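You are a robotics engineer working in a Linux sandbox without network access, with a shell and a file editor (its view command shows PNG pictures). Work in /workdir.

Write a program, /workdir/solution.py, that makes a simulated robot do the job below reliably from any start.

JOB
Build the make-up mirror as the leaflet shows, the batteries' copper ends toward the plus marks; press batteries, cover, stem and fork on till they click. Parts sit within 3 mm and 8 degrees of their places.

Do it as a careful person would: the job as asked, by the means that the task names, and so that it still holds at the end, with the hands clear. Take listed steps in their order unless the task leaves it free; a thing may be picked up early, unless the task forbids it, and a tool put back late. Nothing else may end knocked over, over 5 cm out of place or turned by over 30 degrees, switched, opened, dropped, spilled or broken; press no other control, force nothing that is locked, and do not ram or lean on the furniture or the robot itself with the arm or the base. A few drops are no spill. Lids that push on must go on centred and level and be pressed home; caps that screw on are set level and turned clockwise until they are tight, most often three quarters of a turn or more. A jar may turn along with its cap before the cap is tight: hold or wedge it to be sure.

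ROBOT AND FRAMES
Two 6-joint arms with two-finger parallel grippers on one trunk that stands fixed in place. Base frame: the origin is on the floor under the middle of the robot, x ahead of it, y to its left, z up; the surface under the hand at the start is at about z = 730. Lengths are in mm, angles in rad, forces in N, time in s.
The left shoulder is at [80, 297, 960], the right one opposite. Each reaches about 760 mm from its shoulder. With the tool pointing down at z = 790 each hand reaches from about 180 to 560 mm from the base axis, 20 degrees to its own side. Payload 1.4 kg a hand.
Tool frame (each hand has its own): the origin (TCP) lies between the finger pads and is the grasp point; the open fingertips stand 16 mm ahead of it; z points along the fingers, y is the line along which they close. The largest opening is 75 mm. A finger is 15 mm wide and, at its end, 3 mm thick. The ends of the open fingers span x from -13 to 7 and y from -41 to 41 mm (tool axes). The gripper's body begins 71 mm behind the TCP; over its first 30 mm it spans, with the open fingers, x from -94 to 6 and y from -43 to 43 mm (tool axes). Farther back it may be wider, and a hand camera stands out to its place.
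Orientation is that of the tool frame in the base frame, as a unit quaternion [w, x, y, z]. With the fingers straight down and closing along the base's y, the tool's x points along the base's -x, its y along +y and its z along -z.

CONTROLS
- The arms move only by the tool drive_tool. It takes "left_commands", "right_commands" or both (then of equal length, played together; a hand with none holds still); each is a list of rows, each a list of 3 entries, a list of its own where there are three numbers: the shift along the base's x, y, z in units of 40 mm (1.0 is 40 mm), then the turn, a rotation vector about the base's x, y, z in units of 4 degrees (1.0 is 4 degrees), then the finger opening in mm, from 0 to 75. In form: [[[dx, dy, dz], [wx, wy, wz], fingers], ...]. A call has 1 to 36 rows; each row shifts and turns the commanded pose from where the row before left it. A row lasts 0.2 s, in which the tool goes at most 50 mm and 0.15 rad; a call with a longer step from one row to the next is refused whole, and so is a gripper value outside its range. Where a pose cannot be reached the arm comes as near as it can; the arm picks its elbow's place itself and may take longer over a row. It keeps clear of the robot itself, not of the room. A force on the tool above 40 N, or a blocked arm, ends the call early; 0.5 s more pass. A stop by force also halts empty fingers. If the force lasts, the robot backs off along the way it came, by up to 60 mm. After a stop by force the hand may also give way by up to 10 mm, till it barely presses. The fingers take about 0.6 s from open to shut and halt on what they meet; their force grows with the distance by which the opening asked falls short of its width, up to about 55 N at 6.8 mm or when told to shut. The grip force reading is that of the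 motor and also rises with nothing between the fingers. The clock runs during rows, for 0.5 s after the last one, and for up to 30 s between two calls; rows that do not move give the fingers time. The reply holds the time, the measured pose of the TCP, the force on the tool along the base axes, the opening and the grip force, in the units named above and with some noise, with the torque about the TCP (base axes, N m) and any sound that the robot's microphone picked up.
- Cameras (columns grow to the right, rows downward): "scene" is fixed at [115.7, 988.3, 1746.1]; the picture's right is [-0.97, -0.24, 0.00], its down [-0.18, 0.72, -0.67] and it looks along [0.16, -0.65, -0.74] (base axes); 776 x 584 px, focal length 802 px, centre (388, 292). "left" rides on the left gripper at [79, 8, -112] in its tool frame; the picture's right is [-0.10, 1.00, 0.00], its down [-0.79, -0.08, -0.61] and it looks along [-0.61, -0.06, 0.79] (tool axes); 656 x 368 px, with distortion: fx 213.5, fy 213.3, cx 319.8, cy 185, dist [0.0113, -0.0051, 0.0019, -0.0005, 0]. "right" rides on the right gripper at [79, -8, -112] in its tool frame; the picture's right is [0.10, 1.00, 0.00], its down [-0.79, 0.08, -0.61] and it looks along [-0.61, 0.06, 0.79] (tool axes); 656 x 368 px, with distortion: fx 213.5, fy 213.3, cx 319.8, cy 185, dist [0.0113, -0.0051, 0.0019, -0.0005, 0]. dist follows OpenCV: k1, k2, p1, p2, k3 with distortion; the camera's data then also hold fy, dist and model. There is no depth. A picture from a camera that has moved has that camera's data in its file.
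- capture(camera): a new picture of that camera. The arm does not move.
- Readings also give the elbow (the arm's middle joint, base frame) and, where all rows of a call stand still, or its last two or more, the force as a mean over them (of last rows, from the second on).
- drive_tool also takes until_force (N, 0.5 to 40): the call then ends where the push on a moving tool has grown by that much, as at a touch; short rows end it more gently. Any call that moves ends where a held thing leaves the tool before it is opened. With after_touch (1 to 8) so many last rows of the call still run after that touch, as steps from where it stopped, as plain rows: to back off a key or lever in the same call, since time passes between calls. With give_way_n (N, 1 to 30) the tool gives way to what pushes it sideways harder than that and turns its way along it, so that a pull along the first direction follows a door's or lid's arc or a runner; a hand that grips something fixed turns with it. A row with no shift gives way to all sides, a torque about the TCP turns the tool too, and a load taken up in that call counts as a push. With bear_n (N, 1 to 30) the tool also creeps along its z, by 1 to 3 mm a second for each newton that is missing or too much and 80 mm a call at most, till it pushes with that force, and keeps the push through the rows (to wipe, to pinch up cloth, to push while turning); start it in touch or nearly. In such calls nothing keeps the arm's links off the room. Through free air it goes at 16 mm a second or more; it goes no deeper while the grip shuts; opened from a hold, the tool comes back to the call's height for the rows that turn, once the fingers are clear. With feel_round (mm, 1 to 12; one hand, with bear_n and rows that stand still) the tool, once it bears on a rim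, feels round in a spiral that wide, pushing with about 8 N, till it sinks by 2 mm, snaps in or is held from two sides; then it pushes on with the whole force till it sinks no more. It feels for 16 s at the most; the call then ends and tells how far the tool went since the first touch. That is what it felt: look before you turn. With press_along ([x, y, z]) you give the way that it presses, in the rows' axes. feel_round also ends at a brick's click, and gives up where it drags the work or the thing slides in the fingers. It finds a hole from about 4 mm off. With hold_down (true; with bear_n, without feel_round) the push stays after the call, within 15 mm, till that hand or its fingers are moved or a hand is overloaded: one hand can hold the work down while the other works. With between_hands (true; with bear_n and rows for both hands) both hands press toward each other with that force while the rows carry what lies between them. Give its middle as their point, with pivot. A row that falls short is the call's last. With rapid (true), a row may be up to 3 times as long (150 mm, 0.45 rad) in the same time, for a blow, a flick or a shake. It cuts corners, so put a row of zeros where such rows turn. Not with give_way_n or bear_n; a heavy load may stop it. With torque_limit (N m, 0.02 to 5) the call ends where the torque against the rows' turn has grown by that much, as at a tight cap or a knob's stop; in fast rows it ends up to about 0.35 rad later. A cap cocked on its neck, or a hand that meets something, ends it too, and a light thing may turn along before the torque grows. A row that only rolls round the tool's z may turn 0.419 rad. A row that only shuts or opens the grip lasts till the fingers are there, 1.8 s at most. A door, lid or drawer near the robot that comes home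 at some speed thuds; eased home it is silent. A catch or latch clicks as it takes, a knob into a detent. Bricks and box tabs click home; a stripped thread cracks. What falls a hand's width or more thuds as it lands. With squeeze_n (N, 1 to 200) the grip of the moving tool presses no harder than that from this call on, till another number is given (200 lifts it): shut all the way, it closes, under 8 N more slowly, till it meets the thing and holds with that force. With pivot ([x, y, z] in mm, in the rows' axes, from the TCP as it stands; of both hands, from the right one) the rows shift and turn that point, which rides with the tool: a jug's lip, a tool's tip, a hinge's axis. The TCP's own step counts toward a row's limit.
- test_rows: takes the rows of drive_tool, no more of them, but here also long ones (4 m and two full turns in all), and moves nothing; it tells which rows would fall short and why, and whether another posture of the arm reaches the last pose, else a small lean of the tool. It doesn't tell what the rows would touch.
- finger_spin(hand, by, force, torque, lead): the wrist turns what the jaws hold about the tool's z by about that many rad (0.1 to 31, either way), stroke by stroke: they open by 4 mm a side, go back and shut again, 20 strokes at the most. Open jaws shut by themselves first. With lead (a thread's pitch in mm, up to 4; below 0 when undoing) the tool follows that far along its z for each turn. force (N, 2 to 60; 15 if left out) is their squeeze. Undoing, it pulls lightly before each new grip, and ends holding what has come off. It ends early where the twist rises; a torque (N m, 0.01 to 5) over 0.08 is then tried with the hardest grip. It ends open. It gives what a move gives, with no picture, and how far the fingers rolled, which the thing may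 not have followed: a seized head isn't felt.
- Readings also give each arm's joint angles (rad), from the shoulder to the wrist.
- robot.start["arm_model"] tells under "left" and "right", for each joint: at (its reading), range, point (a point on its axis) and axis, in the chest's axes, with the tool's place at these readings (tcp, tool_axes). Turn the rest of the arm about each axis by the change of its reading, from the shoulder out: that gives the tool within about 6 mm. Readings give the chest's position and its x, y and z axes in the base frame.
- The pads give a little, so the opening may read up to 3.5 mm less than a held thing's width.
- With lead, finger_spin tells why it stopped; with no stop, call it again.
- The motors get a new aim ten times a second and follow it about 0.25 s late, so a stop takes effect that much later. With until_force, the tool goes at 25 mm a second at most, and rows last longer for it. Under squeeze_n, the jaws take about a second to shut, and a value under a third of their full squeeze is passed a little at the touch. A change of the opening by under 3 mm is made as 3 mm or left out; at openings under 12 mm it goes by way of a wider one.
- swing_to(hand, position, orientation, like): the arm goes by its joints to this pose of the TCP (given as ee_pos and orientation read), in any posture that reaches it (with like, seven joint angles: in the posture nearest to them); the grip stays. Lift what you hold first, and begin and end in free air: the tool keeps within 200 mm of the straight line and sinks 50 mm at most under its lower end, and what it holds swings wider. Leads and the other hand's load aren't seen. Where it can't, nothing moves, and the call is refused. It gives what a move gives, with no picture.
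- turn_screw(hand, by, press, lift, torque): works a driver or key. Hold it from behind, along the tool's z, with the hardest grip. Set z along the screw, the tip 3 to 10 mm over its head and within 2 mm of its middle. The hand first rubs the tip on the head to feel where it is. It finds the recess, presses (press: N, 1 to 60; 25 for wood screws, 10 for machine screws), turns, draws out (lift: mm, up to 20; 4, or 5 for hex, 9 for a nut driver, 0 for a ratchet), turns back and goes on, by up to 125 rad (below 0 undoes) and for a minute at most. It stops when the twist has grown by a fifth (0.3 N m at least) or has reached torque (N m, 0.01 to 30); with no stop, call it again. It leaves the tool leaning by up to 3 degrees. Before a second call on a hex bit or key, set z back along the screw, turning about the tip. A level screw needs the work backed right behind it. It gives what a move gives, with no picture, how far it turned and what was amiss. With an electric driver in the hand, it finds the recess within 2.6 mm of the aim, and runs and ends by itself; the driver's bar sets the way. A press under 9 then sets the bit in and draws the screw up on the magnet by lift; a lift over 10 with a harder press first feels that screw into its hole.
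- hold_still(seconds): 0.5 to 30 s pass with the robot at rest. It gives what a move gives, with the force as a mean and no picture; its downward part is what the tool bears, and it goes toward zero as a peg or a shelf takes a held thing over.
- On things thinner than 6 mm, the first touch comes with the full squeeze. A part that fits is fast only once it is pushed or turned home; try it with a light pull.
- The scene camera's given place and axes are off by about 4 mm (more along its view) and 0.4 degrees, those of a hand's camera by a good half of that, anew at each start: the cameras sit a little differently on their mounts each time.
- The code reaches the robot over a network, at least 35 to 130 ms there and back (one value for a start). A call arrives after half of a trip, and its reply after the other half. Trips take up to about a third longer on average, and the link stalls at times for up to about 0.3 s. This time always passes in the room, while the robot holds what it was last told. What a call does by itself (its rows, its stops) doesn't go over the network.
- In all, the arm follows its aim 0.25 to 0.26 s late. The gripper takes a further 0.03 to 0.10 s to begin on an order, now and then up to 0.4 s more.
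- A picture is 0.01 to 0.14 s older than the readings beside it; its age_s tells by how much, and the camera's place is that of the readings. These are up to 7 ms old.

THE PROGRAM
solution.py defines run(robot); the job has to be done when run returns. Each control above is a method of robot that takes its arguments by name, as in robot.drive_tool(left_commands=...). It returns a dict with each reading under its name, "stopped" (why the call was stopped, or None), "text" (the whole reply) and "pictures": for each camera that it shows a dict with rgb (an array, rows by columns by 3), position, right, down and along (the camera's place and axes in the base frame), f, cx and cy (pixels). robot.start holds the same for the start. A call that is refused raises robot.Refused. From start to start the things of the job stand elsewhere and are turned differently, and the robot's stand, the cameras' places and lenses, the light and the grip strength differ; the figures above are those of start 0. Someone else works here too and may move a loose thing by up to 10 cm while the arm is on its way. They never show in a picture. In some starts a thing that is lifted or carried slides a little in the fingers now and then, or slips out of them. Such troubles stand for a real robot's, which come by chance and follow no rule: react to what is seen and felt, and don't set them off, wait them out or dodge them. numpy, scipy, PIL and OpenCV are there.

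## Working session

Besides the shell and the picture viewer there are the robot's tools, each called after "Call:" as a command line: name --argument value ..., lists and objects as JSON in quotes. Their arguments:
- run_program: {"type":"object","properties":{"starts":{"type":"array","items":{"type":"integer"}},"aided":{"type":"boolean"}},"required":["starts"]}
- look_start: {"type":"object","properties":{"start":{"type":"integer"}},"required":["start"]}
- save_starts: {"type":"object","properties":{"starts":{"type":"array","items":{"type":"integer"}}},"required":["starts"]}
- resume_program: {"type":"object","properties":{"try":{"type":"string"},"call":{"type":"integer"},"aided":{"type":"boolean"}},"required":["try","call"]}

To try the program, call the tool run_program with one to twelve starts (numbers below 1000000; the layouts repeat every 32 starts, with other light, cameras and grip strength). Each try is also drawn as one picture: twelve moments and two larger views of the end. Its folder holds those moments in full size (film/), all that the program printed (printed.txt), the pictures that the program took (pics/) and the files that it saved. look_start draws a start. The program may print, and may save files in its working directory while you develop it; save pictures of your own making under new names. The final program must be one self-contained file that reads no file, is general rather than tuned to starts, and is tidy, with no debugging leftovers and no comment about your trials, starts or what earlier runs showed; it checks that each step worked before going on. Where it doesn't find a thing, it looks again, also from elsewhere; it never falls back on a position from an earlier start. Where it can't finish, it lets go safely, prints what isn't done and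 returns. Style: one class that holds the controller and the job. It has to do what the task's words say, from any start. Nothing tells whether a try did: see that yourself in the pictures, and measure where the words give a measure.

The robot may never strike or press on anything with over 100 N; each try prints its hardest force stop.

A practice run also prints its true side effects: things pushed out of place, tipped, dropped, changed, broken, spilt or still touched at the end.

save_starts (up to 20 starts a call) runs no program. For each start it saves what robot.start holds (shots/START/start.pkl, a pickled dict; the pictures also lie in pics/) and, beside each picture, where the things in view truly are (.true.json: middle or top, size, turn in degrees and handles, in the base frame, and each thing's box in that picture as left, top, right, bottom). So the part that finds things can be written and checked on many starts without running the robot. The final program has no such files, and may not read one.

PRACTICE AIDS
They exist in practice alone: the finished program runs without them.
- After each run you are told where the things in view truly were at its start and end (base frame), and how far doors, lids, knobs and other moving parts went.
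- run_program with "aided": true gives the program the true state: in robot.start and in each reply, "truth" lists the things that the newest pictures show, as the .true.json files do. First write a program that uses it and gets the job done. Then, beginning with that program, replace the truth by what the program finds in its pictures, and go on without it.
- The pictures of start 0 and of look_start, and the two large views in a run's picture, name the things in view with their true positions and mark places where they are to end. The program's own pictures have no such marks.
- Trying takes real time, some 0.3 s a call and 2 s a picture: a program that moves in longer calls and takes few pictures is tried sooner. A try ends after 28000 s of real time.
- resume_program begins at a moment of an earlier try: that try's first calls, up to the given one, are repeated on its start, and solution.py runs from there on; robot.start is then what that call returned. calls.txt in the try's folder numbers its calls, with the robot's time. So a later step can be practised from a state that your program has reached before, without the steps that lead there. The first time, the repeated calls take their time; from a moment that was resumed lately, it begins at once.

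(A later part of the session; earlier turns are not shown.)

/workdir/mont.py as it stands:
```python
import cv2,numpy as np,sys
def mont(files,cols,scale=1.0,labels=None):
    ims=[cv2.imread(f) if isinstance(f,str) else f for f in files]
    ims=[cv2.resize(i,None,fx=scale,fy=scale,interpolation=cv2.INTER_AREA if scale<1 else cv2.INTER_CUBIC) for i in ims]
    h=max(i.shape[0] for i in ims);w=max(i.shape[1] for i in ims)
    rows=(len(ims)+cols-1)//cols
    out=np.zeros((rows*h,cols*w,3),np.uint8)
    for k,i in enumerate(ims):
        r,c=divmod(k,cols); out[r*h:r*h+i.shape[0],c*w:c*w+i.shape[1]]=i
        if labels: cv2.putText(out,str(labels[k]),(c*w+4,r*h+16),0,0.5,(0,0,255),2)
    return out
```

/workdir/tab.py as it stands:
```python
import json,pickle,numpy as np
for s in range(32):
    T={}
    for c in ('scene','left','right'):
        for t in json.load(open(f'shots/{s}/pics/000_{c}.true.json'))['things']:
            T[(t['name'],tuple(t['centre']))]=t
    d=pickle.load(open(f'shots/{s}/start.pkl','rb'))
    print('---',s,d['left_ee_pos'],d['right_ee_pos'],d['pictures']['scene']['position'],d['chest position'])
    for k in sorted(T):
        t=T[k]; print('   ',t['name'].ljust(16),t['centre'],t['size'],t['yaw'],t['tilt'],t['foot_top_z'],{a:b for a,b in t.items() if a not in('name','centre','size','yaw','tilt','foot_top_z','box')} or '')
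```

```bash
cd /workdir; python3 tab.py | sed -n '197,400p'
```

```text
    battery          [371.0, 247.0, 742.0] [50.0, 14.0, 14.0] 32.0 167 [730.0, 755.0] 
    battery          [704.0, 161.0, 744.0] [50.0, 14.0, 14.0] -166.0 20 [729.0, 759.0] 
    battery cover    [389.0, 69.0, 750.0] [67.0, 55.0, 24.0] 164.0 11 [730.0, 769.0] 
    blue work board  [556.0, -9.0, 766.0] [660.0, 300.0, 72.0] -86.0 0 [730.0, 802.0] 
    earring dish     [418.0, -321.0, 749.0] [57.0, 57.0, 24.0] 60.0 20 [724.0, 774.0] 
    mirror base      [576.0, -8.0, 758.0] [210.0, 110.0, 37.0] -86.0 0 [740.0, 777.0] 
    mirror fork      [534.0, 236.0, 751.0] [144.0, 26.0, 100.0] -51.0 93 [736.0, 767.0] 
    mirror stem      [687.0, -48.0, 754.0] [30.0, 30.0, 99.0] 32.0 92 [735.0, 773.0] 
    round mirror     [656.0, -228.0, 799.0] [142.0, 14.0, 112.0] -86.0 0 [743.0, 855.0] 
--- 21 [322.9, 83.8, 962.0] [293.6, -263.0, 960.0] [   61.3 -1192.9  1517. ] [0.1, 0.0, 960.2]
    battery          [547.0, 15.0, 747.0] [50.0, 14.0, 14.0] -94.0 9 [739.0, 755.0] 
    battery          [631.0, 41.0, 747.0] [50.0, 14.0, 14.0] -10.0 9 [739.0, 755.0] 
    battery cover    [349.0, -42.0, 752.0] [67.0, 55.0, 24.0] -170.0 0 [740.0, 764.0] 
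    blue work board  [478.0, -133.0, 766.0] [660.0, 300.0, 72.0] -95.0 0 [730.0, 802.0] 
    earring dish     [403.0, -436.0, 752.0] [57.0, 57.0, 24.0] -98.0 0 [740.0, 764.0] 
    mirror base      [498.0, -135.0, 758.0] [210.0, 110.0, 37.0] -95.0 0 [740.0, 777.0] 
    mirror fork      [326.0, 101.0, 745.0] [144.0, 26.0, 100.0] 44.0 88 [724.0, 765.0] 
    mirror stem      [440.0, -265.0, 754.0] [30.0, 30.0, 99.0] -73.0 92 [735.0, 773.0] 
    round mirror     [544.0, -365.0, 799.0] [142.0, 14.0, 112.0] -95.0 0 [743.0, 855.0] 
--- 22 [315.0, 237.7, 984.2] [266.2, -40.0, 961.3] [ 137.3  713.4 1514.5] [0.1, 0.1, 960.1]
    battery          [309.0, 206.0, 747.0] [50.0, 14.0, 14.0] 34.0 9 [739.0, 755.0] 
    battery          [330.0, 357.0, 747.0] [50.0, 14.0, 14.0] 150.0 9 [739.0, 755.0] 
    battery cover    [241.0, 81.0, 751.0] [67.0, 55.0, 24.0] 43.0 13 [730.0, 772.0] 
    blue work board  [394.0, 68.0, 766.0] [660.0, 300.0, 72.0] -91.0 0 [730.0, 802.0] 
    earring dish     [263.0, -206.0, 752.0] [57.0, 57.0, 24.0] 175.0 0 [740.0, 764.0] 
    mirror base      [414.0, 68.0, 758.0] [210.0, 110.0, 37.0] -91.0 0 [740.0, 777.0] 
    mirror fork      [518.0, 256.0, 751.0] [144.0, 26.0, 100.0] -125.0 93 [736.0, 767.0] 
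    mirror stem      [276.0, 3.0, 754.0] [30.0, 30.0, 99.0] 58.0 92 [735.0, 773.0] 
    round mirror     [477.0, -158.0, 799.0] [142.0, 14.0, 112.0] -91.0 0 [743.0, 855.0] 
--- 23 [259.7, 465.6, 1009.1] [297.5, -149.6, 984.0] [-106.1 -533.9 1927.7] [-0.0, -0.1, 960.0]
    battery          [370.0, 105.0, 747.0] [50.0, 14.0, 14.0] -67.0 9 [739.0, 755.0] 
    battery          [532.0, 234.0, 744.0] [50.0, 14.0, 14.0] -162.0 109 [728.0, 760.0] 
    battery cover    [264.0, 20.0, 752.0] [67.0, 55.0, 24.0] 6.0 0 [740.0, 764.0] 
    blue work board  [379.0, -47.0, 766.0] [660.0, 300.0, 72.0] -89.0 0 [730.0, 802.0] 
    earring dish     [387.0, -309.0, 752.0] [57.0, 57.0, 24.0] -135.0 0 [740.0, 764.0] 
    mirror base      [399.0, -47.0, 758.0] [210.0, 110.0, 37.0] -89.0 0 [740.0, 777.0] 
    mirror fork      [408.0, 261.0, 749.0] [144.0, 26.0, 100.0] 74.0 96 [726.0, 773.0] 
    mirror stem      [382.0, -233.0, 754.0] [30.0, 30.0, 99.0] 99.0 92 [735.0, 773.0] 
    round mirror     [469.0, -270.0, 799.0] [142.0, 14.0, 112.0] -89.0 0 [743.0, 855.0] 
--- 24 [270.3, 456.2, 959.1] [305.5, -128.8, 960.3] [ 380.8  640.5 1638.1] [-0.0, -0.0, 960.0]
    battery          [462.0, 44.0, 747.0] [50.0, 14.0, 14.0] 39.0 9 [739.0, 755.0] 
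    battery          [526.0, 102.0, 747.0] [50.0, 14.0, 14.0] -132.0 9 [739.0, 755.0] 
    battery cover    [441.0, 216.0, 752.0] [67.0, 55.0, 24.0] 32.0 0 [740.0, 764.0] 
    blue work board  [501.0, -97.0, 766.0] [660.0, 300.0, 72.0] -92.0 0 [730.0, 802.0] 
    earring dish     [422.0, -402.0, 752.0] [57.0, 57.0, 24.0] 10.0 0 [740.0, 764.0] 
    mirror base      [521.0, -98.0, 758.0] [210.0, 110.0, 37.0] -92.0 0 [740.0, 777.0] 
    mirror fork      [674.0, 132.0, 744.0] [144.0, 26.0, 100.0] -65.0 90 [726.0, 763.0] 
    mirror stem      [331.0, -160.0, 749.0] [30.0, 30.0, 99.0] -168.0 100 [722.0, 775.0] 
    round mirror     [579.0, -325.0, 799.0] [142.0, 14.0, 112.0] -92.0 0 [743.0, 855.0] 
--- 25 [222.4, 502.9, 995.9] [290.1, -414.0, 956.1] [ 185.8  551.9 1682.5] [-0.1, -0.2, 959.8]
    battery          [343.0, 323.0, 747.0] [50.0, 14.0, 14.0] -39.0 9 [739.0, 755.0] 
    battery          [644.0, 281.0, 737.0] [50.0, 14.0, 14.0] -140.0 9 [729.0, 745.0] 
    battery cover    [302.0, 121.0, 750.0] [67.0, 55.0, 24.0] -160.0 11 [730.0, 769.0] 
    earring dish     [319.0, -212.0, 748.0] [57.0, 57.0, 24.0] 141.0 17 [725.0, 771.0] 
    mirror fork      [612.0, 191.0, 749.0] [144.0, 26.0, 100.0] -178.0 96 [726.0, 772.0] 
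    mirror stem      [645.0, -119.0, 749.0] [30.0, 30.0, 99.0] -1.0 100 [725.0, 773.0] 
    round mirror     [564.0, -169.0, 799.0] [142.0, 14.0, 112.0] -87.0 0 [743.0, 855.0] 
--- 26 [280.3, 278.1, 960.0] [300.9, -394.0, 956.9] [ 411.3 -557.9 1616.9] [0.2, 0.2, 959.9]
    battery          [373.0, 380.0, 747.0] [50.0, 14.0, 14.0] -30.0 9 [739.0, 755.0] 
    battery          [675.0, 315.0, 744.0] [50.0, 14.0, 14.0] 164.0 17 [730.0, 758.0] 
    battery cover    [399.0, 118.0, 752.0] [67.0, 55.0, 24.0] -88.0 0 [740.0, 764.0] 
    blue work board  [524.0, 107.0, 766.0] [660.0, 300.0, 72.0] -88.0 0 [730.0, 802.0] 
    earring dish     [676.0, -139.0, 752.0] [57.0, 57.0, 24.0] -86.0 0 [740.0, 764.0] 
    mirror base      [544.0, 107.0, 758.0] [210.0, 110.0, 37.0] -88.0 0 [740.0, 777.0] 
    mirror fork      [584.0, 359.0, 751.0] [144.0, 26.0, 100.0] 96.0 93 [736.0, 767.0] 
    mirror stem      [390.0, -104.0, 750.0] [30.0, 30.0, 99.0] 117.0 98 [725.0, 775.0] 
    round mirror     [617.0, -115.0, 799.0] [142.0, 14.0, 112.0] -88.0 0 [743.0, 855.0] 
--- 27 [314.6, 240.8, 960.2] [320.1, -87.2, 960.9] [ 222.3 1207.6 1184.2] [-0.2, -0.1, 960.1]
    battery          [235.0, 94.0, 747.0] [50.0, 14.0, 14.0] 136.0 9 [739.0, 755.0] 
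    battery          [249.0, 41.0, 747.0] [50.0, 14.0, 14.0] 19.0 9 [739.0, 755.0] 
    battery cover    [214.0, 193.0, 749.0] [67.0, 55.0, 24.0] -96.0 15 [730.0, 769.0] 
    blue work board  [366.0, 1.0, 766.0] [660.0, 300.0, 72.0] -92.0 0 [730.0, 802.0] 
    earring dish     [194.0, -254.0, 749.0] [57.0, 57.0, 24.0] 62.0 18 [725.0, 772.0] 
    make-up mirror leaflet [704.0, -80.0, 863.0] [420.0, 193.0, 265.0] -108.0 0 [730.0, 995.0] 
    mirror base      [386.0, 0.0, 758.0] [210.0, 110.0, 37.0] -92.0 0 [740.0, 777.0] 
    mirror fork      [544.0, 267.0, 747.0] [144.0, 26.0, 100.0] 87.0 100 [726.0, 769.0] 
    mirror stem      [393.0, -211.0, 754.0] [30.0, 30.0, 99.0] 171.0 92 [735.0, 774.0] 
    round mirror     [441.0, -227.0, 799.0] [142.0, 14.0, 112.0] -92.0 0 [743.0, 855.0] 
--- 28 [319.9, 233.4, 989.2] [282.4, -430.7, 984.1] [ 253.9 -339.7 1767.9] [-0.1, 0.2, 959.9]
    battery          [359.0, 252.0, 747.0] [50.0, 14.0, 14.0] -117.0 9 [739.0, 755.0] 
    battery          [578.0, 119.0, 747.0] [50.0, 14.0, 14.0] 84.0 9 [739.0, 755.0] 
    battery cover    [273.0, 72.0, 748.0] [67.0, 55.0, 24.0] 180.0 11 [730.0, 767.0] 
    blue work board  [440.0, 45.0, 766.0] [660.0, 300.0, 72.0] -90.0 0 [730.0, 802.0] 
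    earring dish     [332.0, -274.0, 752.0] [57.0, 57.0, 24.0] -122.0 0 [740.0, 764.0] 
    mirror base      [460.0, 45.0, 758.0] [210.0, 110.0, 37.0] -90.0 0 [740.0, 777.0] 
    mirror fork      [503.0, 363.0, 749.0] [144.0, 26.0, 100.0] -124.0 96 [726.0, 773.0] 
    mirror stem      [404.0, -149.0, 754.0] [30.0, 30.0, 99.0] -138.0 92 [735.0, 773.0] 
    round mirror     [527.0, -179.0, 799.0] [142.0, 14.0, 112.0] -90.0 0 [743.0, 855.0] 
--- 29 [333.9, 209.7, 960.4] [304.1, -130.8, 960.4] [  -31.1 -1047.1  1516.3] [-0.0, 0.1, 960.2]
    battery          [347.0, 125.0, 747.0] [50.0, 14.0, 14.0] -80.0 9 [739.0, 755.0] 
    battery          [577.0, -23.0, 737.0] [50.0, 14.0, 14.0] -133.0 153 [727.0, 746.0] 
    battery cover    [292.0, 286.0, 752.0] [67.0, 55.0, 24.0] -65.0 0 [740.0, 764.0] 
    blue work board  [377.0, -16.0, 766.0] [660.0, 300.0, 72.0] -83.0 0 [730.0, 802.0] 
    earring dish     [338.0, -347.0, 752.0] [57.0, 57.0, 24.0] -102.0 0 [740.0, 764.0] 
    mirror base      [397.0, -14.0, 758.0] [210.0, 110.0, 37.0] -83.0 0 [740.0, 777.0] 
    mirror fork      [459.0, 177.0, 751.0] [144.0, 26.0, 100.0] 124.0 94 [734.0, 768.0] 
    mirror stem      [376.0, -188.0, 754.0] [30.0, 30.0, 99.0] 125.0 92 [735.0, 773.0] 
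    round mirror     [488.0, -230.0, 799.0] [142.0, 14.0, 112.0] -83.0 0 [743.0, 855.0] 
--- 30 [306.8, 124.1, 983.3] [271.8, -448.4, 958.2] [-170.  -366.3 1618.8] [-0.2, 0.0, 959.9]
    battery          [251.0, 71.0, 747.0] [50.0, 14.0, 14.0] 135.0 9 [739.0, 755.0] 
    battery          [525.0, 348.0, 747.0] [50.0, 14.0, 14.0] -78.0 9 [739.0, 755.0] 
    battery cover    [563.0, 65.0, 748.0] [67.0, 55.0, 24.0] 27.0 9 [730.0, 766.0] 
    blue work board  [389.0, 49.0, 766.0] [660.0, 300.0, 72.0] -91.0 0 [730.0, 802.0] 
    earring dish     [302.0, -249.0, 752.0] [57.0, 57.0, 24.0] -97.0 0 [740.0, 764.0] 
    mirror base      [409.0, 48.0, 758.0] [210.0, 110.0, 37.0] -91.0 0 [740.0, 777.0] 
    mirror fork      [264.0, 180.0, 750.0] [144.0, 26.0, 100.0] -42.0 96 [727.0, 772.0] 
    mirror stem      [360.0, -182.0, 754.0] [30.0, 30.0, 99.0] 4.0 92 [735.0, 773.0] 
    round mirror     [469.0, -178.0, 799.0] [142.0, 14.0, 112.0] -91.0 0 [743.0, 855.0] 
--- 31 [316.6, 415.0, 960.2] [313.2, -356.8, 955.7] [ 408.5 -576.5 1570.4] [0.0, 0.1, 959.9]
    battery          [204.0, 367.0, 737.0] [50.0, 14.0, 14.0] 137.0 27 [727.0, 746.0] 
    battery          [237.0, 292.0, 737.0] [50.0, 14.0, 14.0] -97.0 45 [727.0, 747.0] 
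    battery cover    [267.0, 154.0, 751.0] [67.0, 55.0, 24.0] -145.0 13 [730.0, 772.0] 
    blue work board  [424.0, 122.0, 766.0] [660.0, 300.0, 72.0] -83.0 0 [730.0, 802.0] 
    earring dish     [345.0, -177.0, 752.0] [57.0, 57.0, 24.0] -114.0 0 [740.0, 764.0] 
    mirror base      [444.0, 124.0, 758.0] [210.0, 110.0, 37.0] -83.0 0 [740.0, 777.0] 
    mirror fork      [486.0, 383.0, 751.0] [144.0, 26.0, 100.0] 92.0 93 [736.0, 767.0] 
    mirror stem      [400.0, -50.0, 754.0] [30.0, 30.0, 99.0] 172.0 92 [738.0, 771.0] 
    round mirror     [534.0, -92.0, 799.0] [142.0, 14.0, 112.0] -83.0 0 [743.0, 855.0] 
```

View /workdir/v/sc0.png

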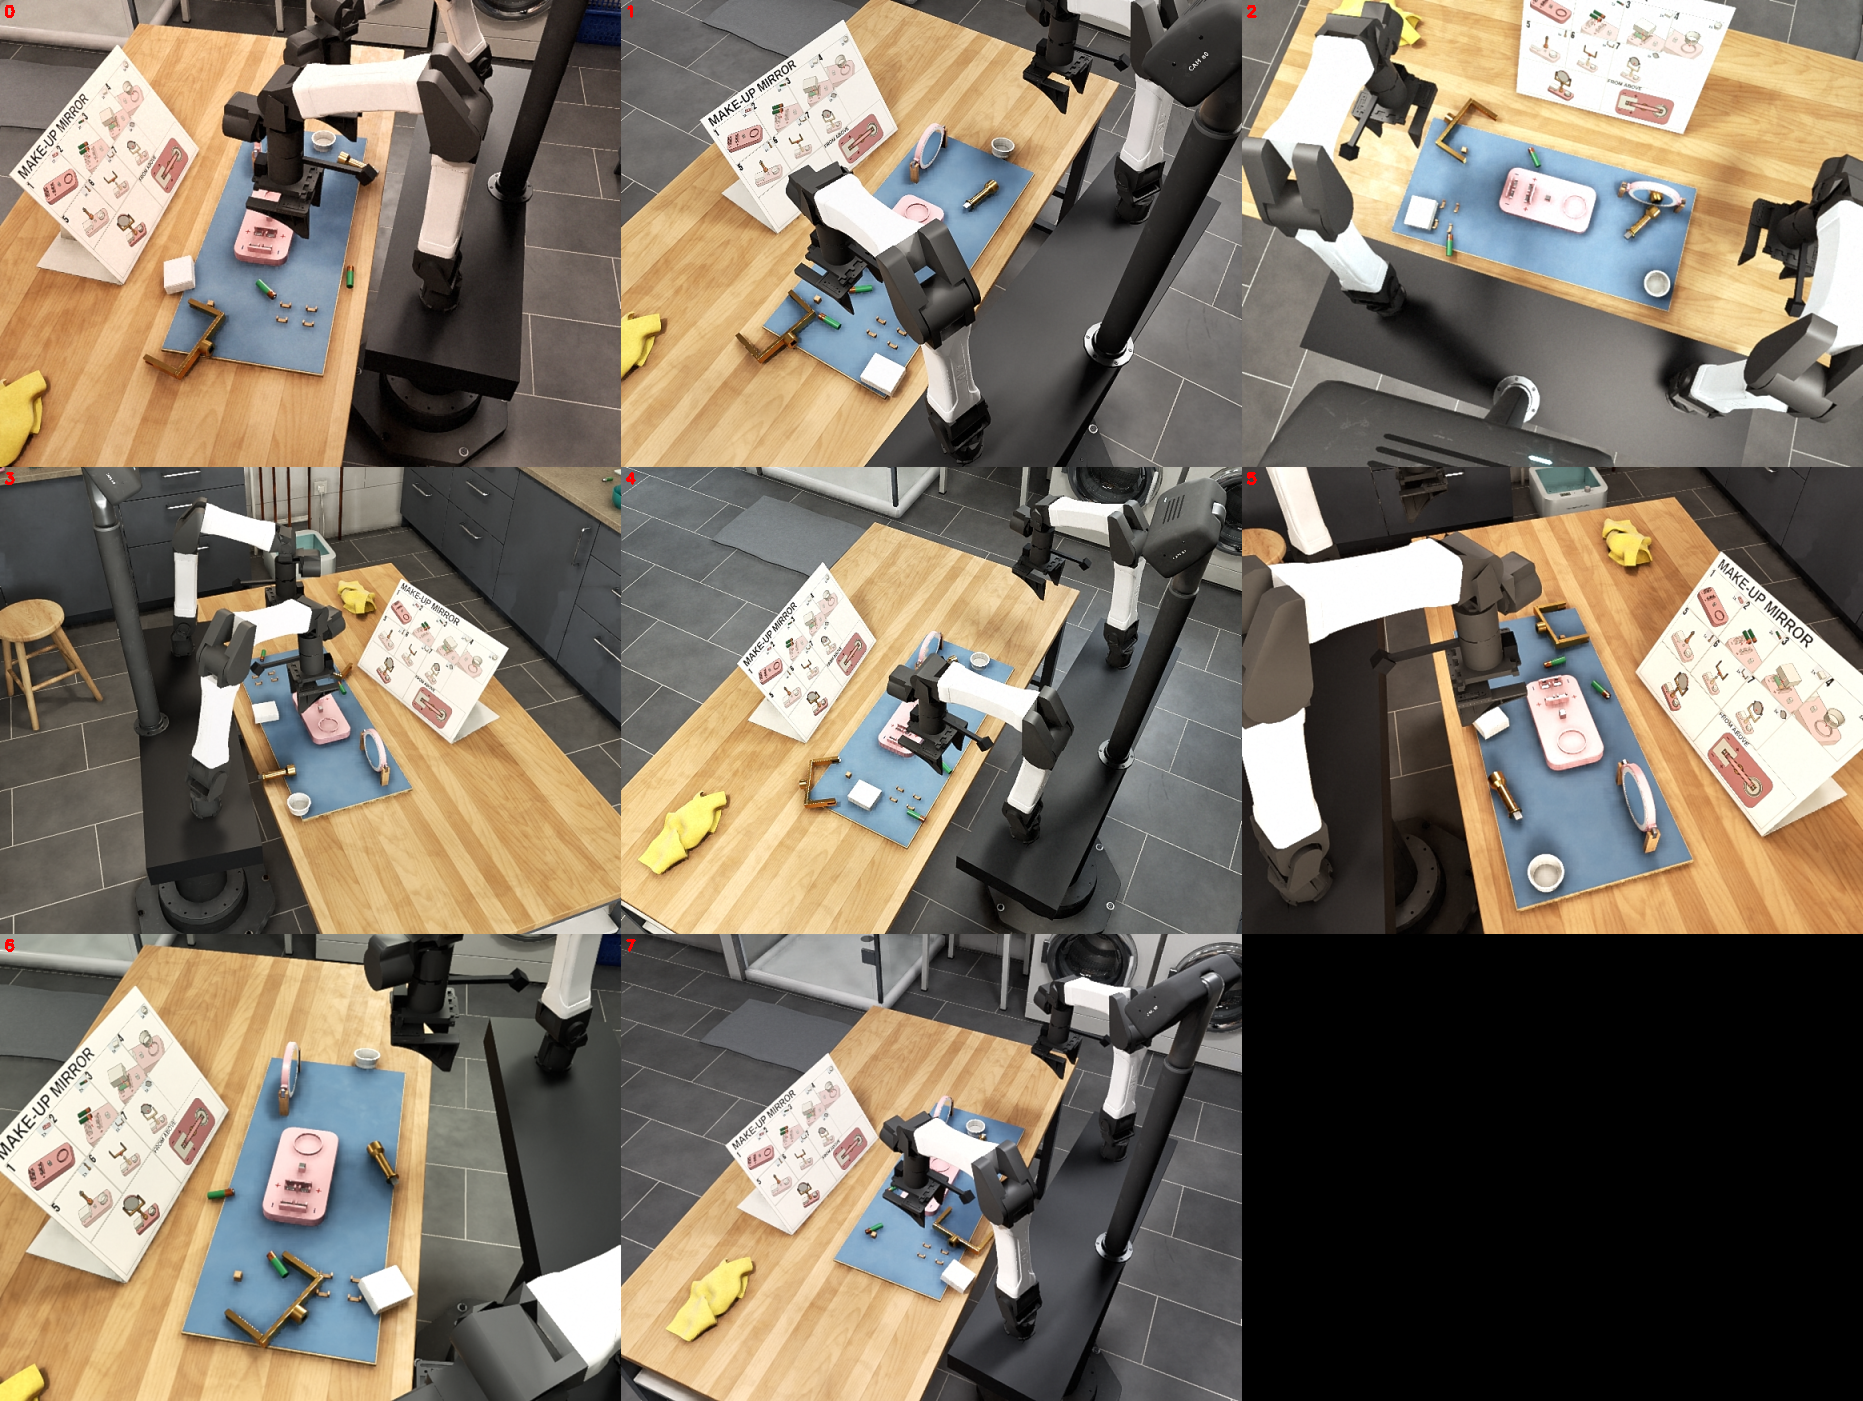

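```bash
cd /workdir; python3 -c "
from mont import *
for a in range(8,32,12):
    cv2.imwrite(f'v/sc{a}.png',mont([f'shots/{s}/pics/000_scene.png' for s in range(a,a+12)],4,0.62,list(range(a,a+12))))
im=cv2.imread('shots/5/pics/000_scene.png')
cv2.imwrite('v/a.png',cv2.resize(im[90:480,470:776],None,fx=3.5,fy=3.5,interpolation=cv2.INTER_CUBIC))
"
```

```text
(no output)
```

View /workdir/v/sc8.png

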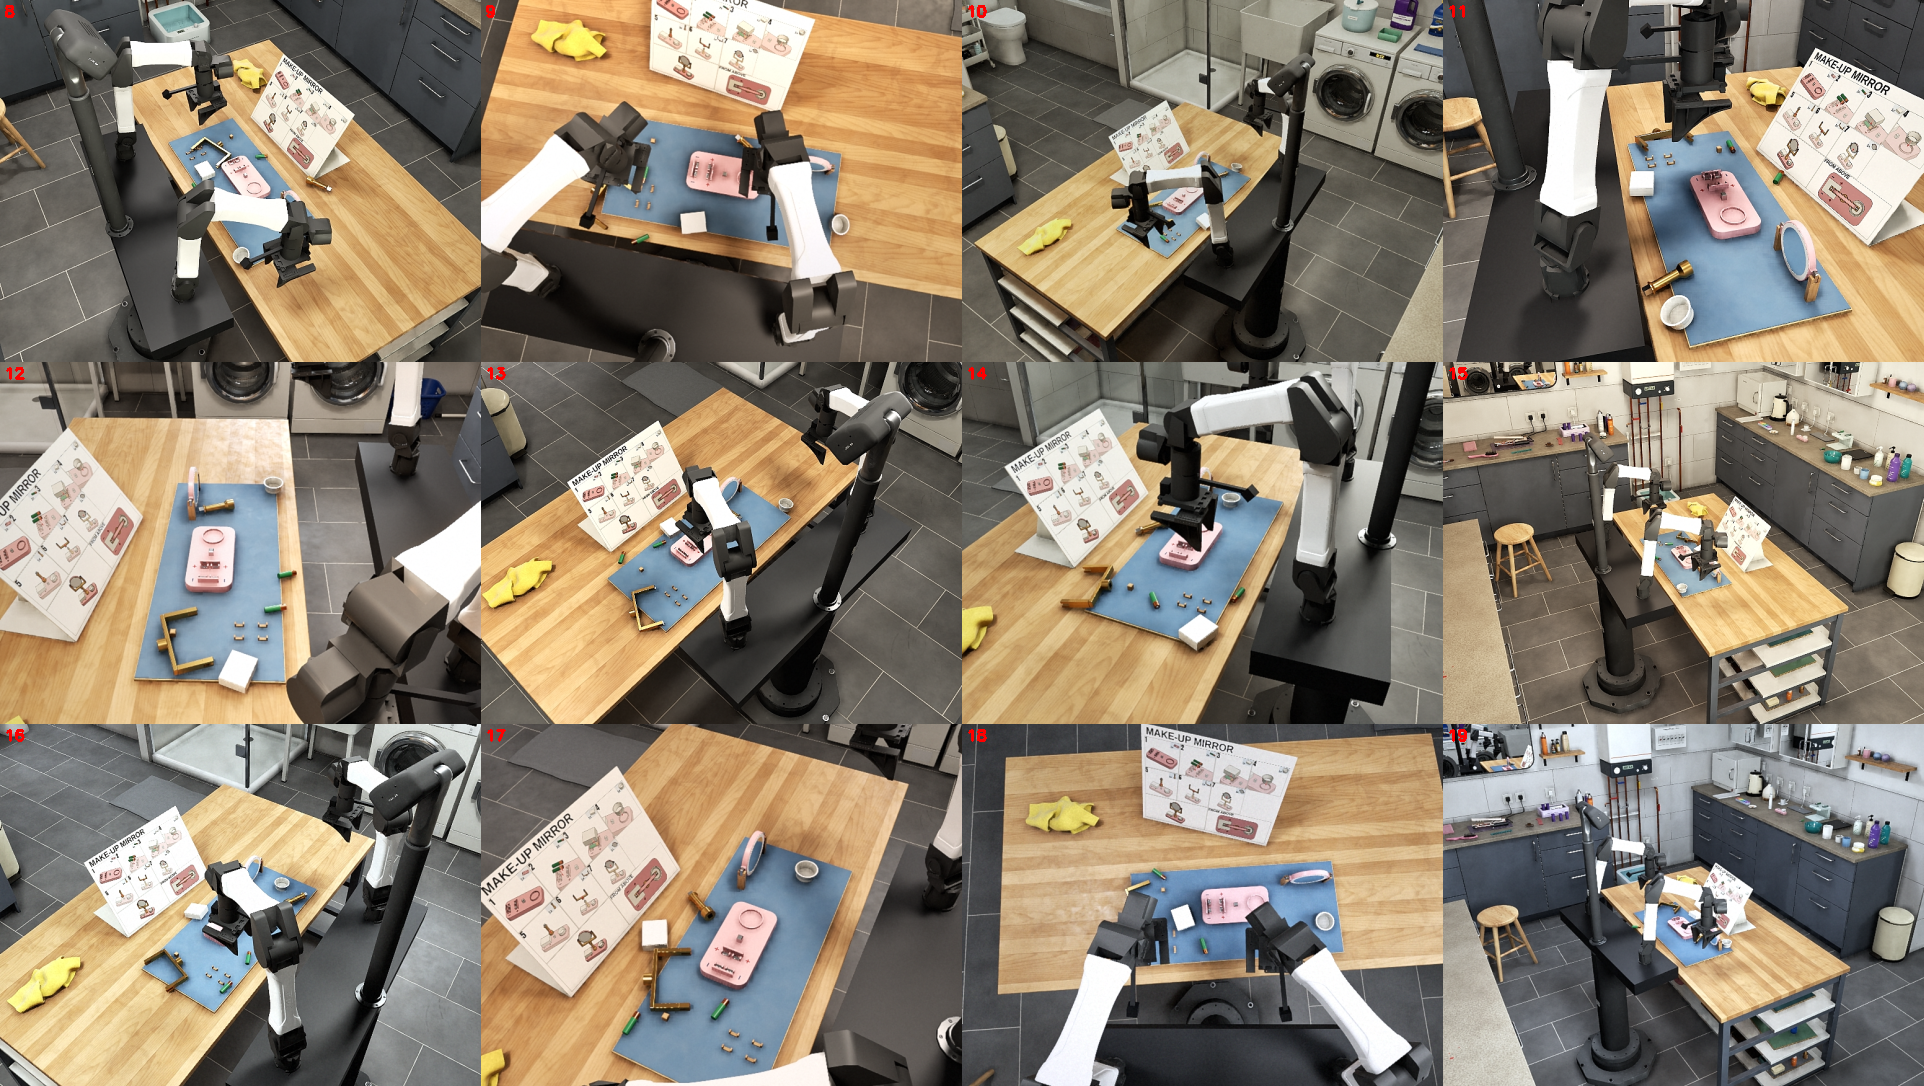

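View /workdir/v/sc20.png

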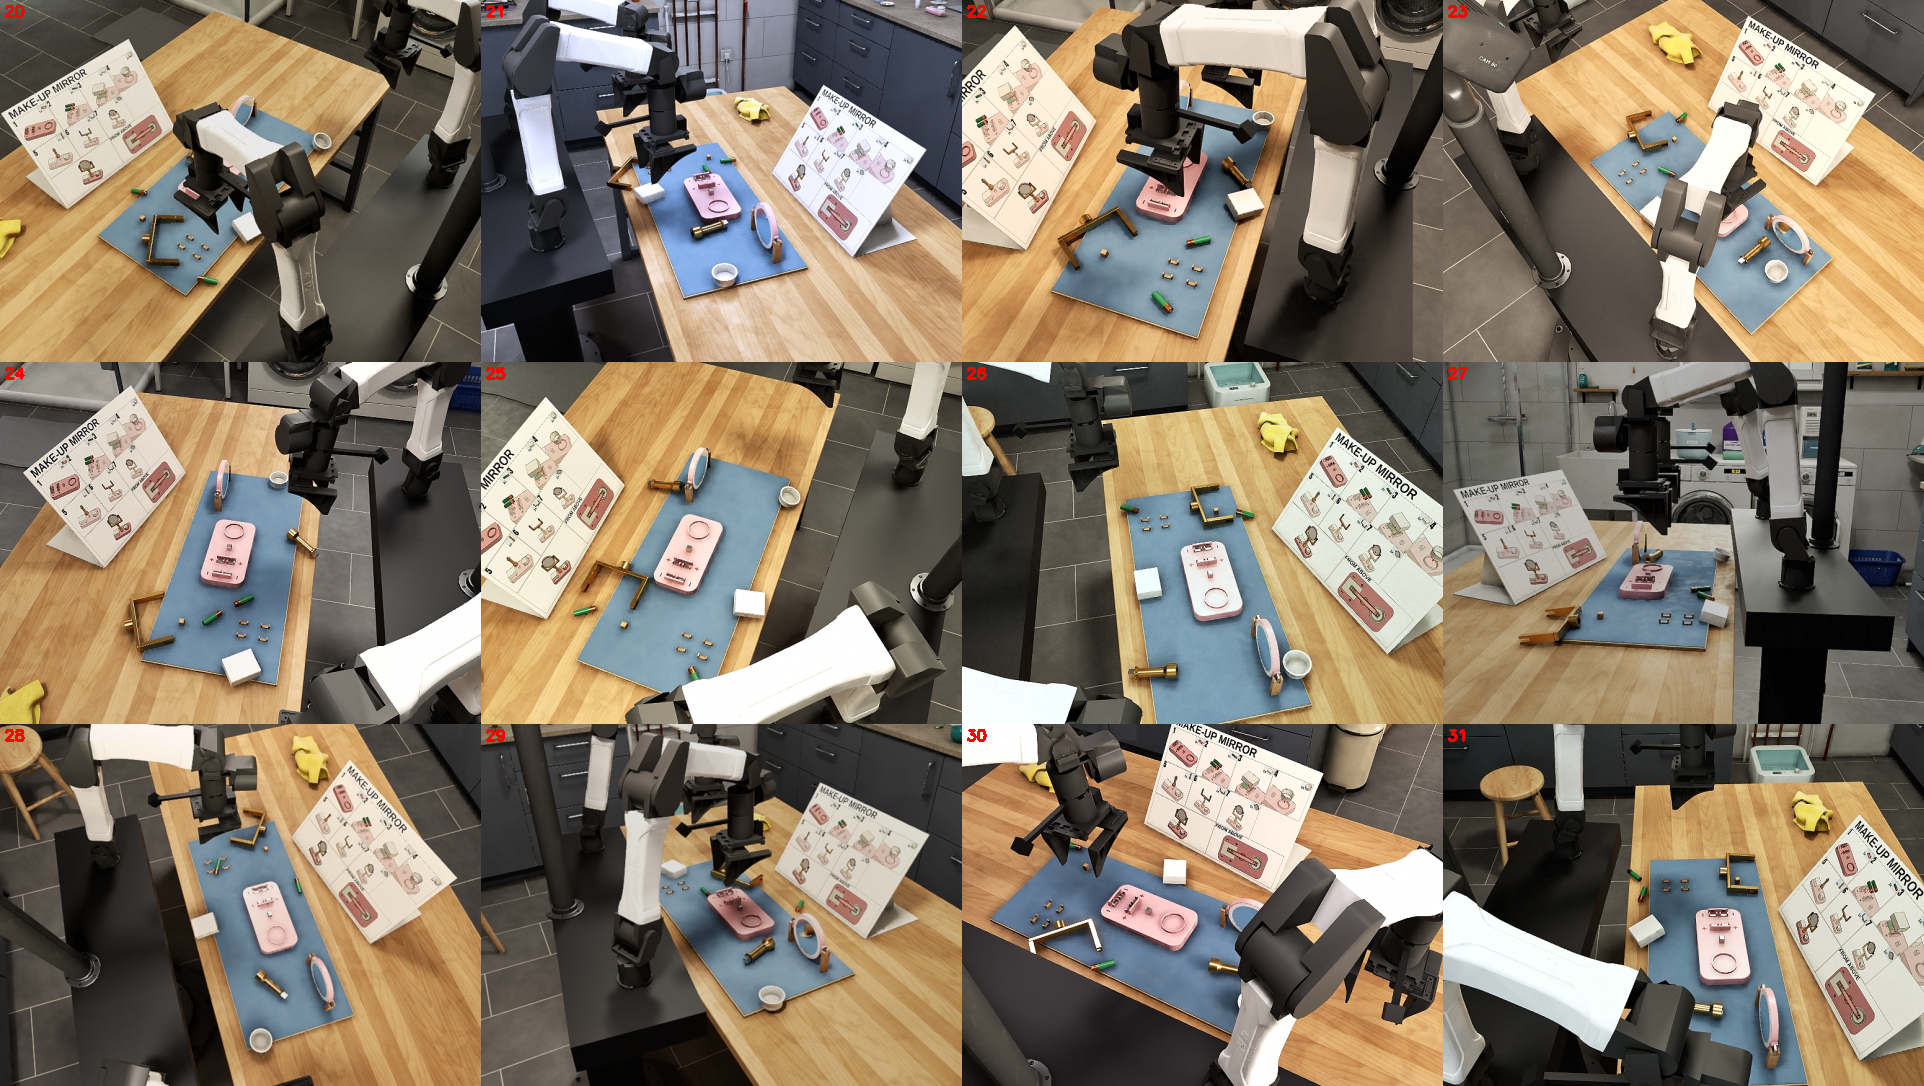

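View /workdir/v/a.png

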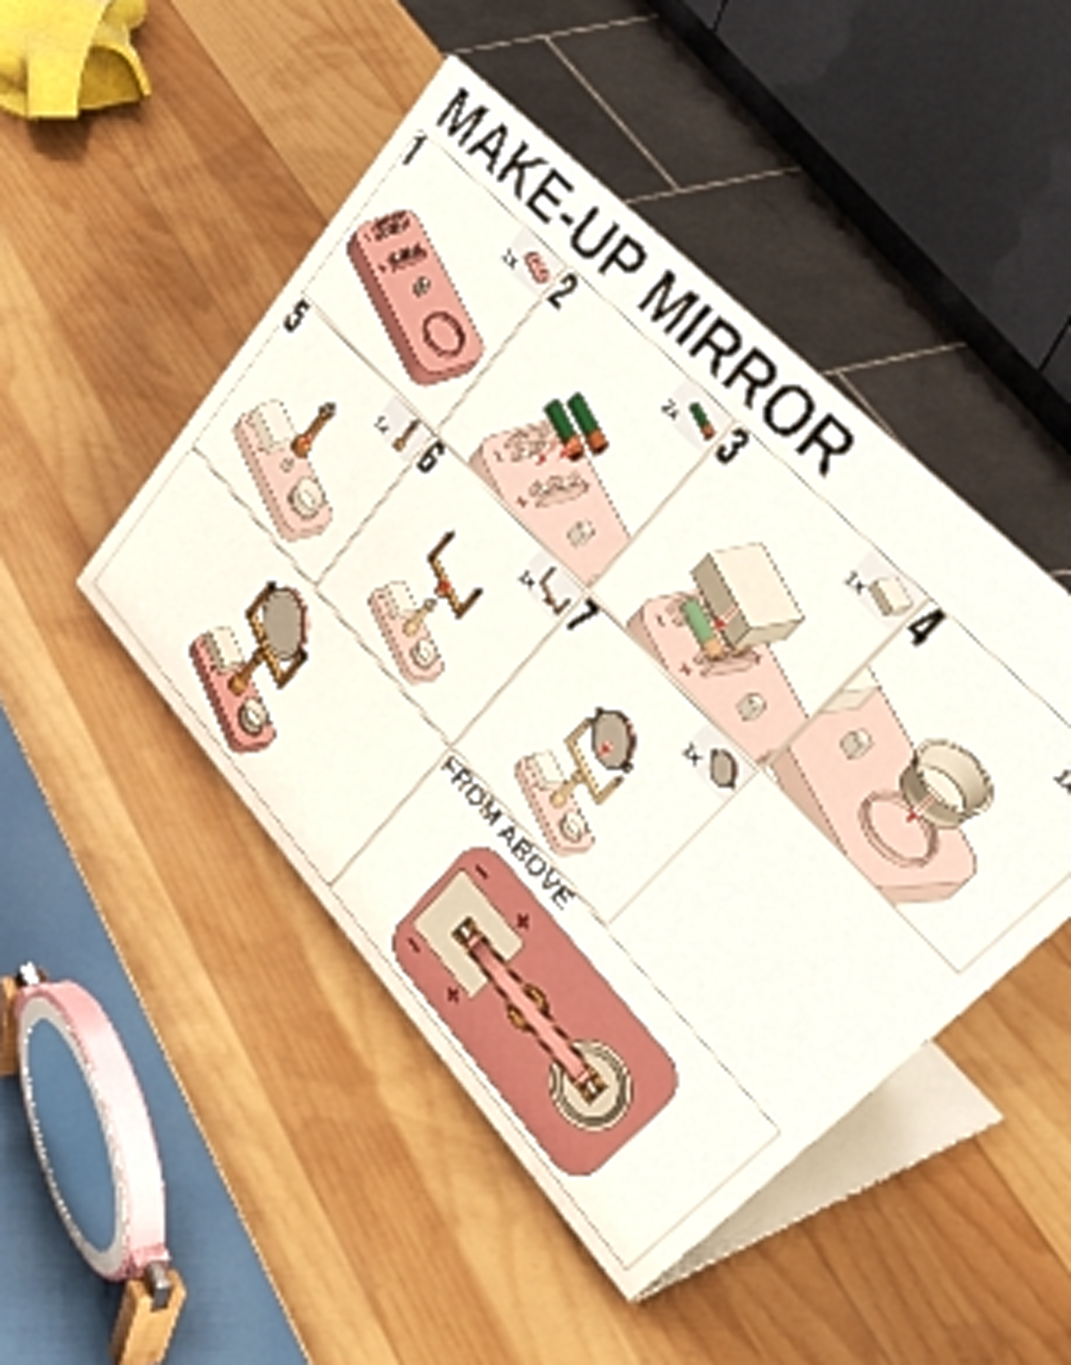

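```bash
cd /workdir
cat > kin.py <<'E'
import numpy as np
from scipy.spatial.transform import Rotation as Rot
def rv(v): return Rot.from_rotvec(v).as_matrix()
def logr(R): return Rot.from_matrix(R).as_rotvec()
def q2R(q): return Rot.from_quat([q[1],q[2],q[3],q[0]]).as_matrix()
def R2q(R):
    x,y,z,w=Rot.from_matrix(R).as_quat(); return [w,x,y,z]
def pose(R,p):
    T=np.eye(4);T[:3,:3]=R;T[:3,3]=p;return T
def inv(T): return pose(T[:3,:3].T,-T[:3,:3].T@T[:3,3])
class Arm:
    def __init__(s,m,chest):
        s.idx=[0,1,3,4,5,6]
        s.q0=np.array(m['at'])[s.idx]; s.rng=np.array(m['range'])[s.idx]
        s.pt=np.array(m['point'])[s.idx]+chest; s.ax=np.array(m['axis'])[s.idx]
        s.ax/=np.linalg.norm(s.ax,axis=1)[:,None]
        U,_,V=np.linalg.svd(np.array(m['tool_axes']).T)
        s.T0=pose(U@V,np.array(m['tcp'])+chest)
    def fk(s,q):
        T=np.eye(4);P=[];A=[]
        for i in range(6):
            P.append(T[:3,:3]@s.pt[i]+T[:3,3]);A.append(T[:3,:3]@s.ax[i])
            R=rv(s.ax[i]*(q[i]-s.q0[i])); T=T@pose(R,s.pt[i]-R@s.pt[i])
        return T@s.T0,np.array(P),np.array(A)
    def ik(s,T,q,n=60):
        q=np.array(q,float)
        for _ in range(n):
            F,P,A=s.fk(q)
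            e=np.r_[T[:3,3]-F[:3,3],200*logr(T[:3,:3]@F[:3,:3].T)]
            if np.linalg.norm(e)<0.05:break
            J=np.vstack([np.cross(A,F[:3,3]-P).T,200*A.T])
            d=np.linalg.solve(J.T@J+25*np.eye(6),J.T@e)
            d*=min(1,0.4/np.abs(d).max())
            q=np.clip(q+d,s.rng[:,0],s.rng[:,1])
        return q,np.linalg.norm(e)
E
python3 -c "
from kin import *
import pickle
np.set_printoptions(precision=2,suppress=True)
for st in (0,1,5):
  d=pickle.load(open(f'shots/{st}/start.pkl','rb'))
  for h in ('left','right'):
    a=Arm(d['arm_model'][h],np.array([0,0,960.]))
    T,P,A=a.fk([0,0,np.pi/2,np.pi/2,np.pi/2,0])
    print(h,P.tolist().__repr__() if 0 else P.ravel(),A.ravel(),T[:3].ravel())
"
cat > solution.py <<'E'
import sys; sys.path.insert(0,'/workdir')
from kin import *
import pickle, time
def run(robot):
    st=robot.start
    print([a for a in dir(robot) if not a.startswith('_')])
    print(st.keys()); print(st.get('truth'))
    log=[]
    cur={h:pose(q2R(st[h+'_orientation']),st[h+'_ee_pos']) for h in('left','right')}
    def go(h,T,g=75,extra=2):
        dp=T[:3,3]-cur[h][:3,3]; w=logr(T[:3,:3]@cur[h][:3,:3].T)
        n=int(max(1,np.ceil(np.linalg.norm(dp)/30),np.ceil(np.linalg.norm(w)/0.12)))
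        rows=[[list(dp/n/40),list(w/n/np.radians(4)),g]]*n+[[[0,0,0],[0,0,0],g]]*extra
        t=time.time()
        r=robot.drive_tool(**{h+'_commands':rows})
        cur[h]=T
        M=pose(q2R(r[h+'_orientation']),r[h+'_ee_pos'])
        print(h,'err',np.round(M[:3,3]-T[:3,3],1),np.round(np.degrees(logr(M[:3,:3]@T[:3,:3].T)),2),r['stopped'],list(r.get('pictures',{})),r[h+'_contact_force'],r['time_s'],round(time.time()-t,2))
        return r
    def down(p,yaw=0,tilt=0):
        return pose(rv([0,0,np.radians(yaw)])@rv([0,-np.radians(tilt),0])@np.diag([-1.,1,-1]),p)
    r=go('right',down([280,-300,960]))
    print(r['text']); print(r.keys())
    for p,yaw,tilt in [([420,160,900],0,0),([420,160,830],0,0),([420,160,830],0,0),([440,160,810],0,-20),([430,130,810],-70,0),([430,110,810],-90,-10),([400,150,810],-30,15)]:
        r=go('left',down(p,yaw,tilt))
        c=robot.capture(camera='left'); print(c['text'][:300], c.keys())
    print(robot.test_rows(left_commands=[[[10,0,0],[0,0,0],75]]))
E
```

```text
left [  60.    300.    919.1    80.    299.93  960.     79.96  299.97 1224.04
  324.98  299.93 1284.02  364.53  300.01 1209.97  324.96  300.   1174.72] [ 0.  0. -1. -0.  1.  0. -0.  1. -0. -0.  1. -0.  1.  0.  0. -0. -0.  1.] [  -1.      0.      0.    280.96    0.      1.      0.    299.99   -0.
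    0.     -1.   1043.71]
right [  60.   -300.    919.1    80.01 -299.96  960.     80.   -299.97 1223.94
  325.03 -299.93 1283.94  364.49 -299.95 1209.97  325.02 -299.99 1174.63] [ 0.  0.  1. -0.  1.  0. -0.  1.  0. -0.  1.  0. -1. -0.  0. -0. -0. -1.] [  -1.     -0.     -0.    280.99   -0.      1.     -0.   -300.02    0.
   -0.     -1.   1043.73]
left [  60.    300.    919.1    80.01  299.99  960.     79.99  299.96 1223.99
  325.02  299.95 1284.    364.45  300.03 1210.04  324.96  300.04 1174.7 ] [ 0.  0. -1. -0.  1.  0. -0.  1. -0. -0.  1. -0.  1.  0. -0.  0.  0.  1.] [  -1.     -0.     -0.    280.98   -0.      1.     -0.    299.95    0.
   -0.     -1.   1043.72]
right [  60.   -300.    919.1    80.01 -299.95  960.     80.07 -300.   1224.02
  325.04 -300.01 1284.    364.5  -300.02 1209.98  325.03 -299.94 1174.69] [ 0.  0.  1. -0.  1.  0. -0.  1.  0. -0.  1. -0. -1. -0. -0.  0. -0. -1.] [  -1.     -0.      0.    280.99   -0.      1.     -0.   -300.     -0.
   -0.     -1.   1043.64]
left [  60.    300.    919.1    79.97  299.94  960.     80.04  299.97 1224.01
  325.02  299.95 1283.96  364.53  300.01 1209.96  325.01  299.98 1174.66] [ 0.  0. -1.  0.  1.  0.  0.  1.  0.  0.  1.  0.  1. -0. -0.  0. -0.  1.] [  -1.      0.     -0.    280.94    0.      1.      0.    300.01    0.
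    0.     -1.   1043.68]
right [  60.   -300.    919.1    79.95 -299.97  960.     79.98 -300.02 1223.97
  324.95 -299.99 1284.06  364.46 -299.95 1210.05  324.98 -300.03 1174.76] [ 0.  0.  1. -0.  1.  0. -0.  1.  0. -0.  1.  0. -1. -0. -0.  0.  0. -1.] [  -1.     -0.      0.    281.02   -0.      1.      0.   -299.95   -0.
    0.     -1.   1043.74]
```

Call:
run_program --starts '[0]' --aided true

```text
start 0: the program ran to its end; ended at 18 s after 16 calls; force stops 0; side effects: none; picture: runs/004_start0/film.png
truly, at the start (base frame, mm): earring dish middle [373.0, -172.0, 752.0], turned 54.0 degrees; round mirror middle [502.0, -108.0, 799.0], turned -86.0 degrees; battery middle [230.0, 201.0, 737.0], turned -80.0 degrees; battery middle [381.0, 280.0, 747.0], turned 146.0 degrees; battery cover middle [557.0, 287.0, 749.0], turned 114.0 degrees; mirror stem middle [275.0, -112.0, 750.0], turned 122.0 degrees; mirror fork middle [483.0, 424.0, 749.0], turned 74.0 degrees; mirror base middle [422.0, 112.0, 758.0], turned -86.0 degrees; blue work board middle [402.0, 111.0, 766.0], turned -86.0 degrees
truly, at the end (base frame, mm): earring dish middle [373.0, -172.0, 752.0], turned 54.0 degrees; round mirror middle [502.0, -108.0, 799.0], turned -86.0 degrees; battery middle [230.0, 201.0, 737.0], turned -80.0 degrees; battery middle [381.0, 280.0, 747.0], turned 146.0 degrees; battery cover middle [557.0, 287.0, 749.0], turned 114.0 degrees; mirror stem middle [275.0, -112.0, 750.0], turned 122.0 degrees; mirror fork middle [483.0, 424.0, 749.0], turned 74.0 degrees; mirror base middle [422.0, 112.0, 758.0], turned -86.0 degrees; blue work board middle [402.0, 111.0, 766.0], turned -86.0 degrees; make-up mirror leaflet middle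 [757.0, 118.0, 863.0], turned -90.0 degrees

taken dict_keys(['stopped', 'text', 'taken', 'truth', 'pictures'])
left err [ 2.4 -2.   7.1] [ 0.4  -2.75  0.28] None [] [-4.0, 0.7, 0.2] 9.8 0.71
taken dict_keys(['stopped', 'text', 'taken', 'truth', 'pictures'])
left err [-5.3  3.4 -7.4] [-0.68  1.03  1.03] None [] [3.1, -1.1, -0.1] 13.1 1.43
taken dict_keys(['stopped', 'text', 'taken', 'truth', 'pictures'])
left err [-4.5  1.2  5. ] [-2.46 -0.31  0.71] None [] [-2.9, 1.9, 0.4] 14.9 0.81
taken dict_keys(['stopped', 'text', 'taken', 'truth', 'pictures'])
left err [-3.   1.1 -4.6] [ 0.39 -0.25 -0.96] None [] [2.2, -1.0, -0.6] 17.9 1.35
taken dict_keys(['stopped', 'text', 'taken', 'truth', 'pictures'])
{'stopped': None, 'text': "left hand would fall short: row 1 (row 1: the arm can't take that pose from this posture; short by 206.0 mm and 0.0 rad; no clear posture reaches the last pose from here)", 'left hand would fall short': "row 1 (row 1: the arm can't take that pose from this posture; short by 206.0 mm and 0.0 rad; no clear posture reaches the last pose from here)", 'truth': [{'name': 'earring dish', 'centre': [373.0, -172.0, 752.0], 'size': [57.0, 57.0, 24.0], 'yaw': 54.0, 'tilt': 0, 'foot_top_z': [740.0, 764.0]}, {'name': 'round mirror', 'centre': [502.0, -108.0, 799.0], 'size': [142.0, 14.0, 112.0], 'yaw': -86.0, 'tilt': 0, 'foot_top_z': [743.0, 855.0]}, {'name': 'battery', 'centre': [230.0, 201.0, 737.0], 'size': [50.0, 14.0, 14.0], 'yaw': -80.0, 'tilt': 9, 'foot_top_z': [729.0, 745.0]}, {'name': 'battery', 'centre': [381.0, 280.0, 747.0], 'size': [50.0, 14.0, 14.0], 'yaw': 146.0, 'tilt': 9, 'foot_top_z': [739.0, 755.0]}, {'name': 'battery cover', 'centre': [557.0, 287.0, 749.0], 'size': [67.0, 55.0, 24.0], 'yaw': 114.0, 'tilt': 11, 'foot_top_z': [730.0, 768.0]}, {'name':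 'mirror stem', 'centre': [275.0, -112.0, 750.0], 'size': [30.0, 30.0, 99.0], 'yaw': 122.0, 'tilt': 99, 'foot_top_z': [725.0, 774.0]}, {'name': 'mirror fork', 'centre': [483.0, 424.0, 749.0], 'size': [144.0, 26.0, 100.0], 'yaw': 74.0, 'tilt': 96, 'foot_top_z': [726.0, 773.0]}, {'name': 'mirror base', 'centre': [422.0, 112.0, 758.0], 'size': [210.0, 110.0, 37.0], 'yaw': -86.0, 'tilt': 0, 'foot_top_z': [740.0, 777.0]}, {'name': 'blue work board', 'centre': [402.0, 111.0, 766.0], 'size': [660.0, 300.0, 72.0], 'yaw': -86.0, 'tilt': 0, 'foot_top_z': [730.0, 802.0]}, {'name': 'make-up mirror leaflet', 'centre': [757.0, 118.0, 863.0], 'size': [420.0, 193.0, 265.0], 'yaw': -90.0, 'tilt': 0, 'foot_top_z': [730.0, 995.0]}], 'pictures': {}}
```

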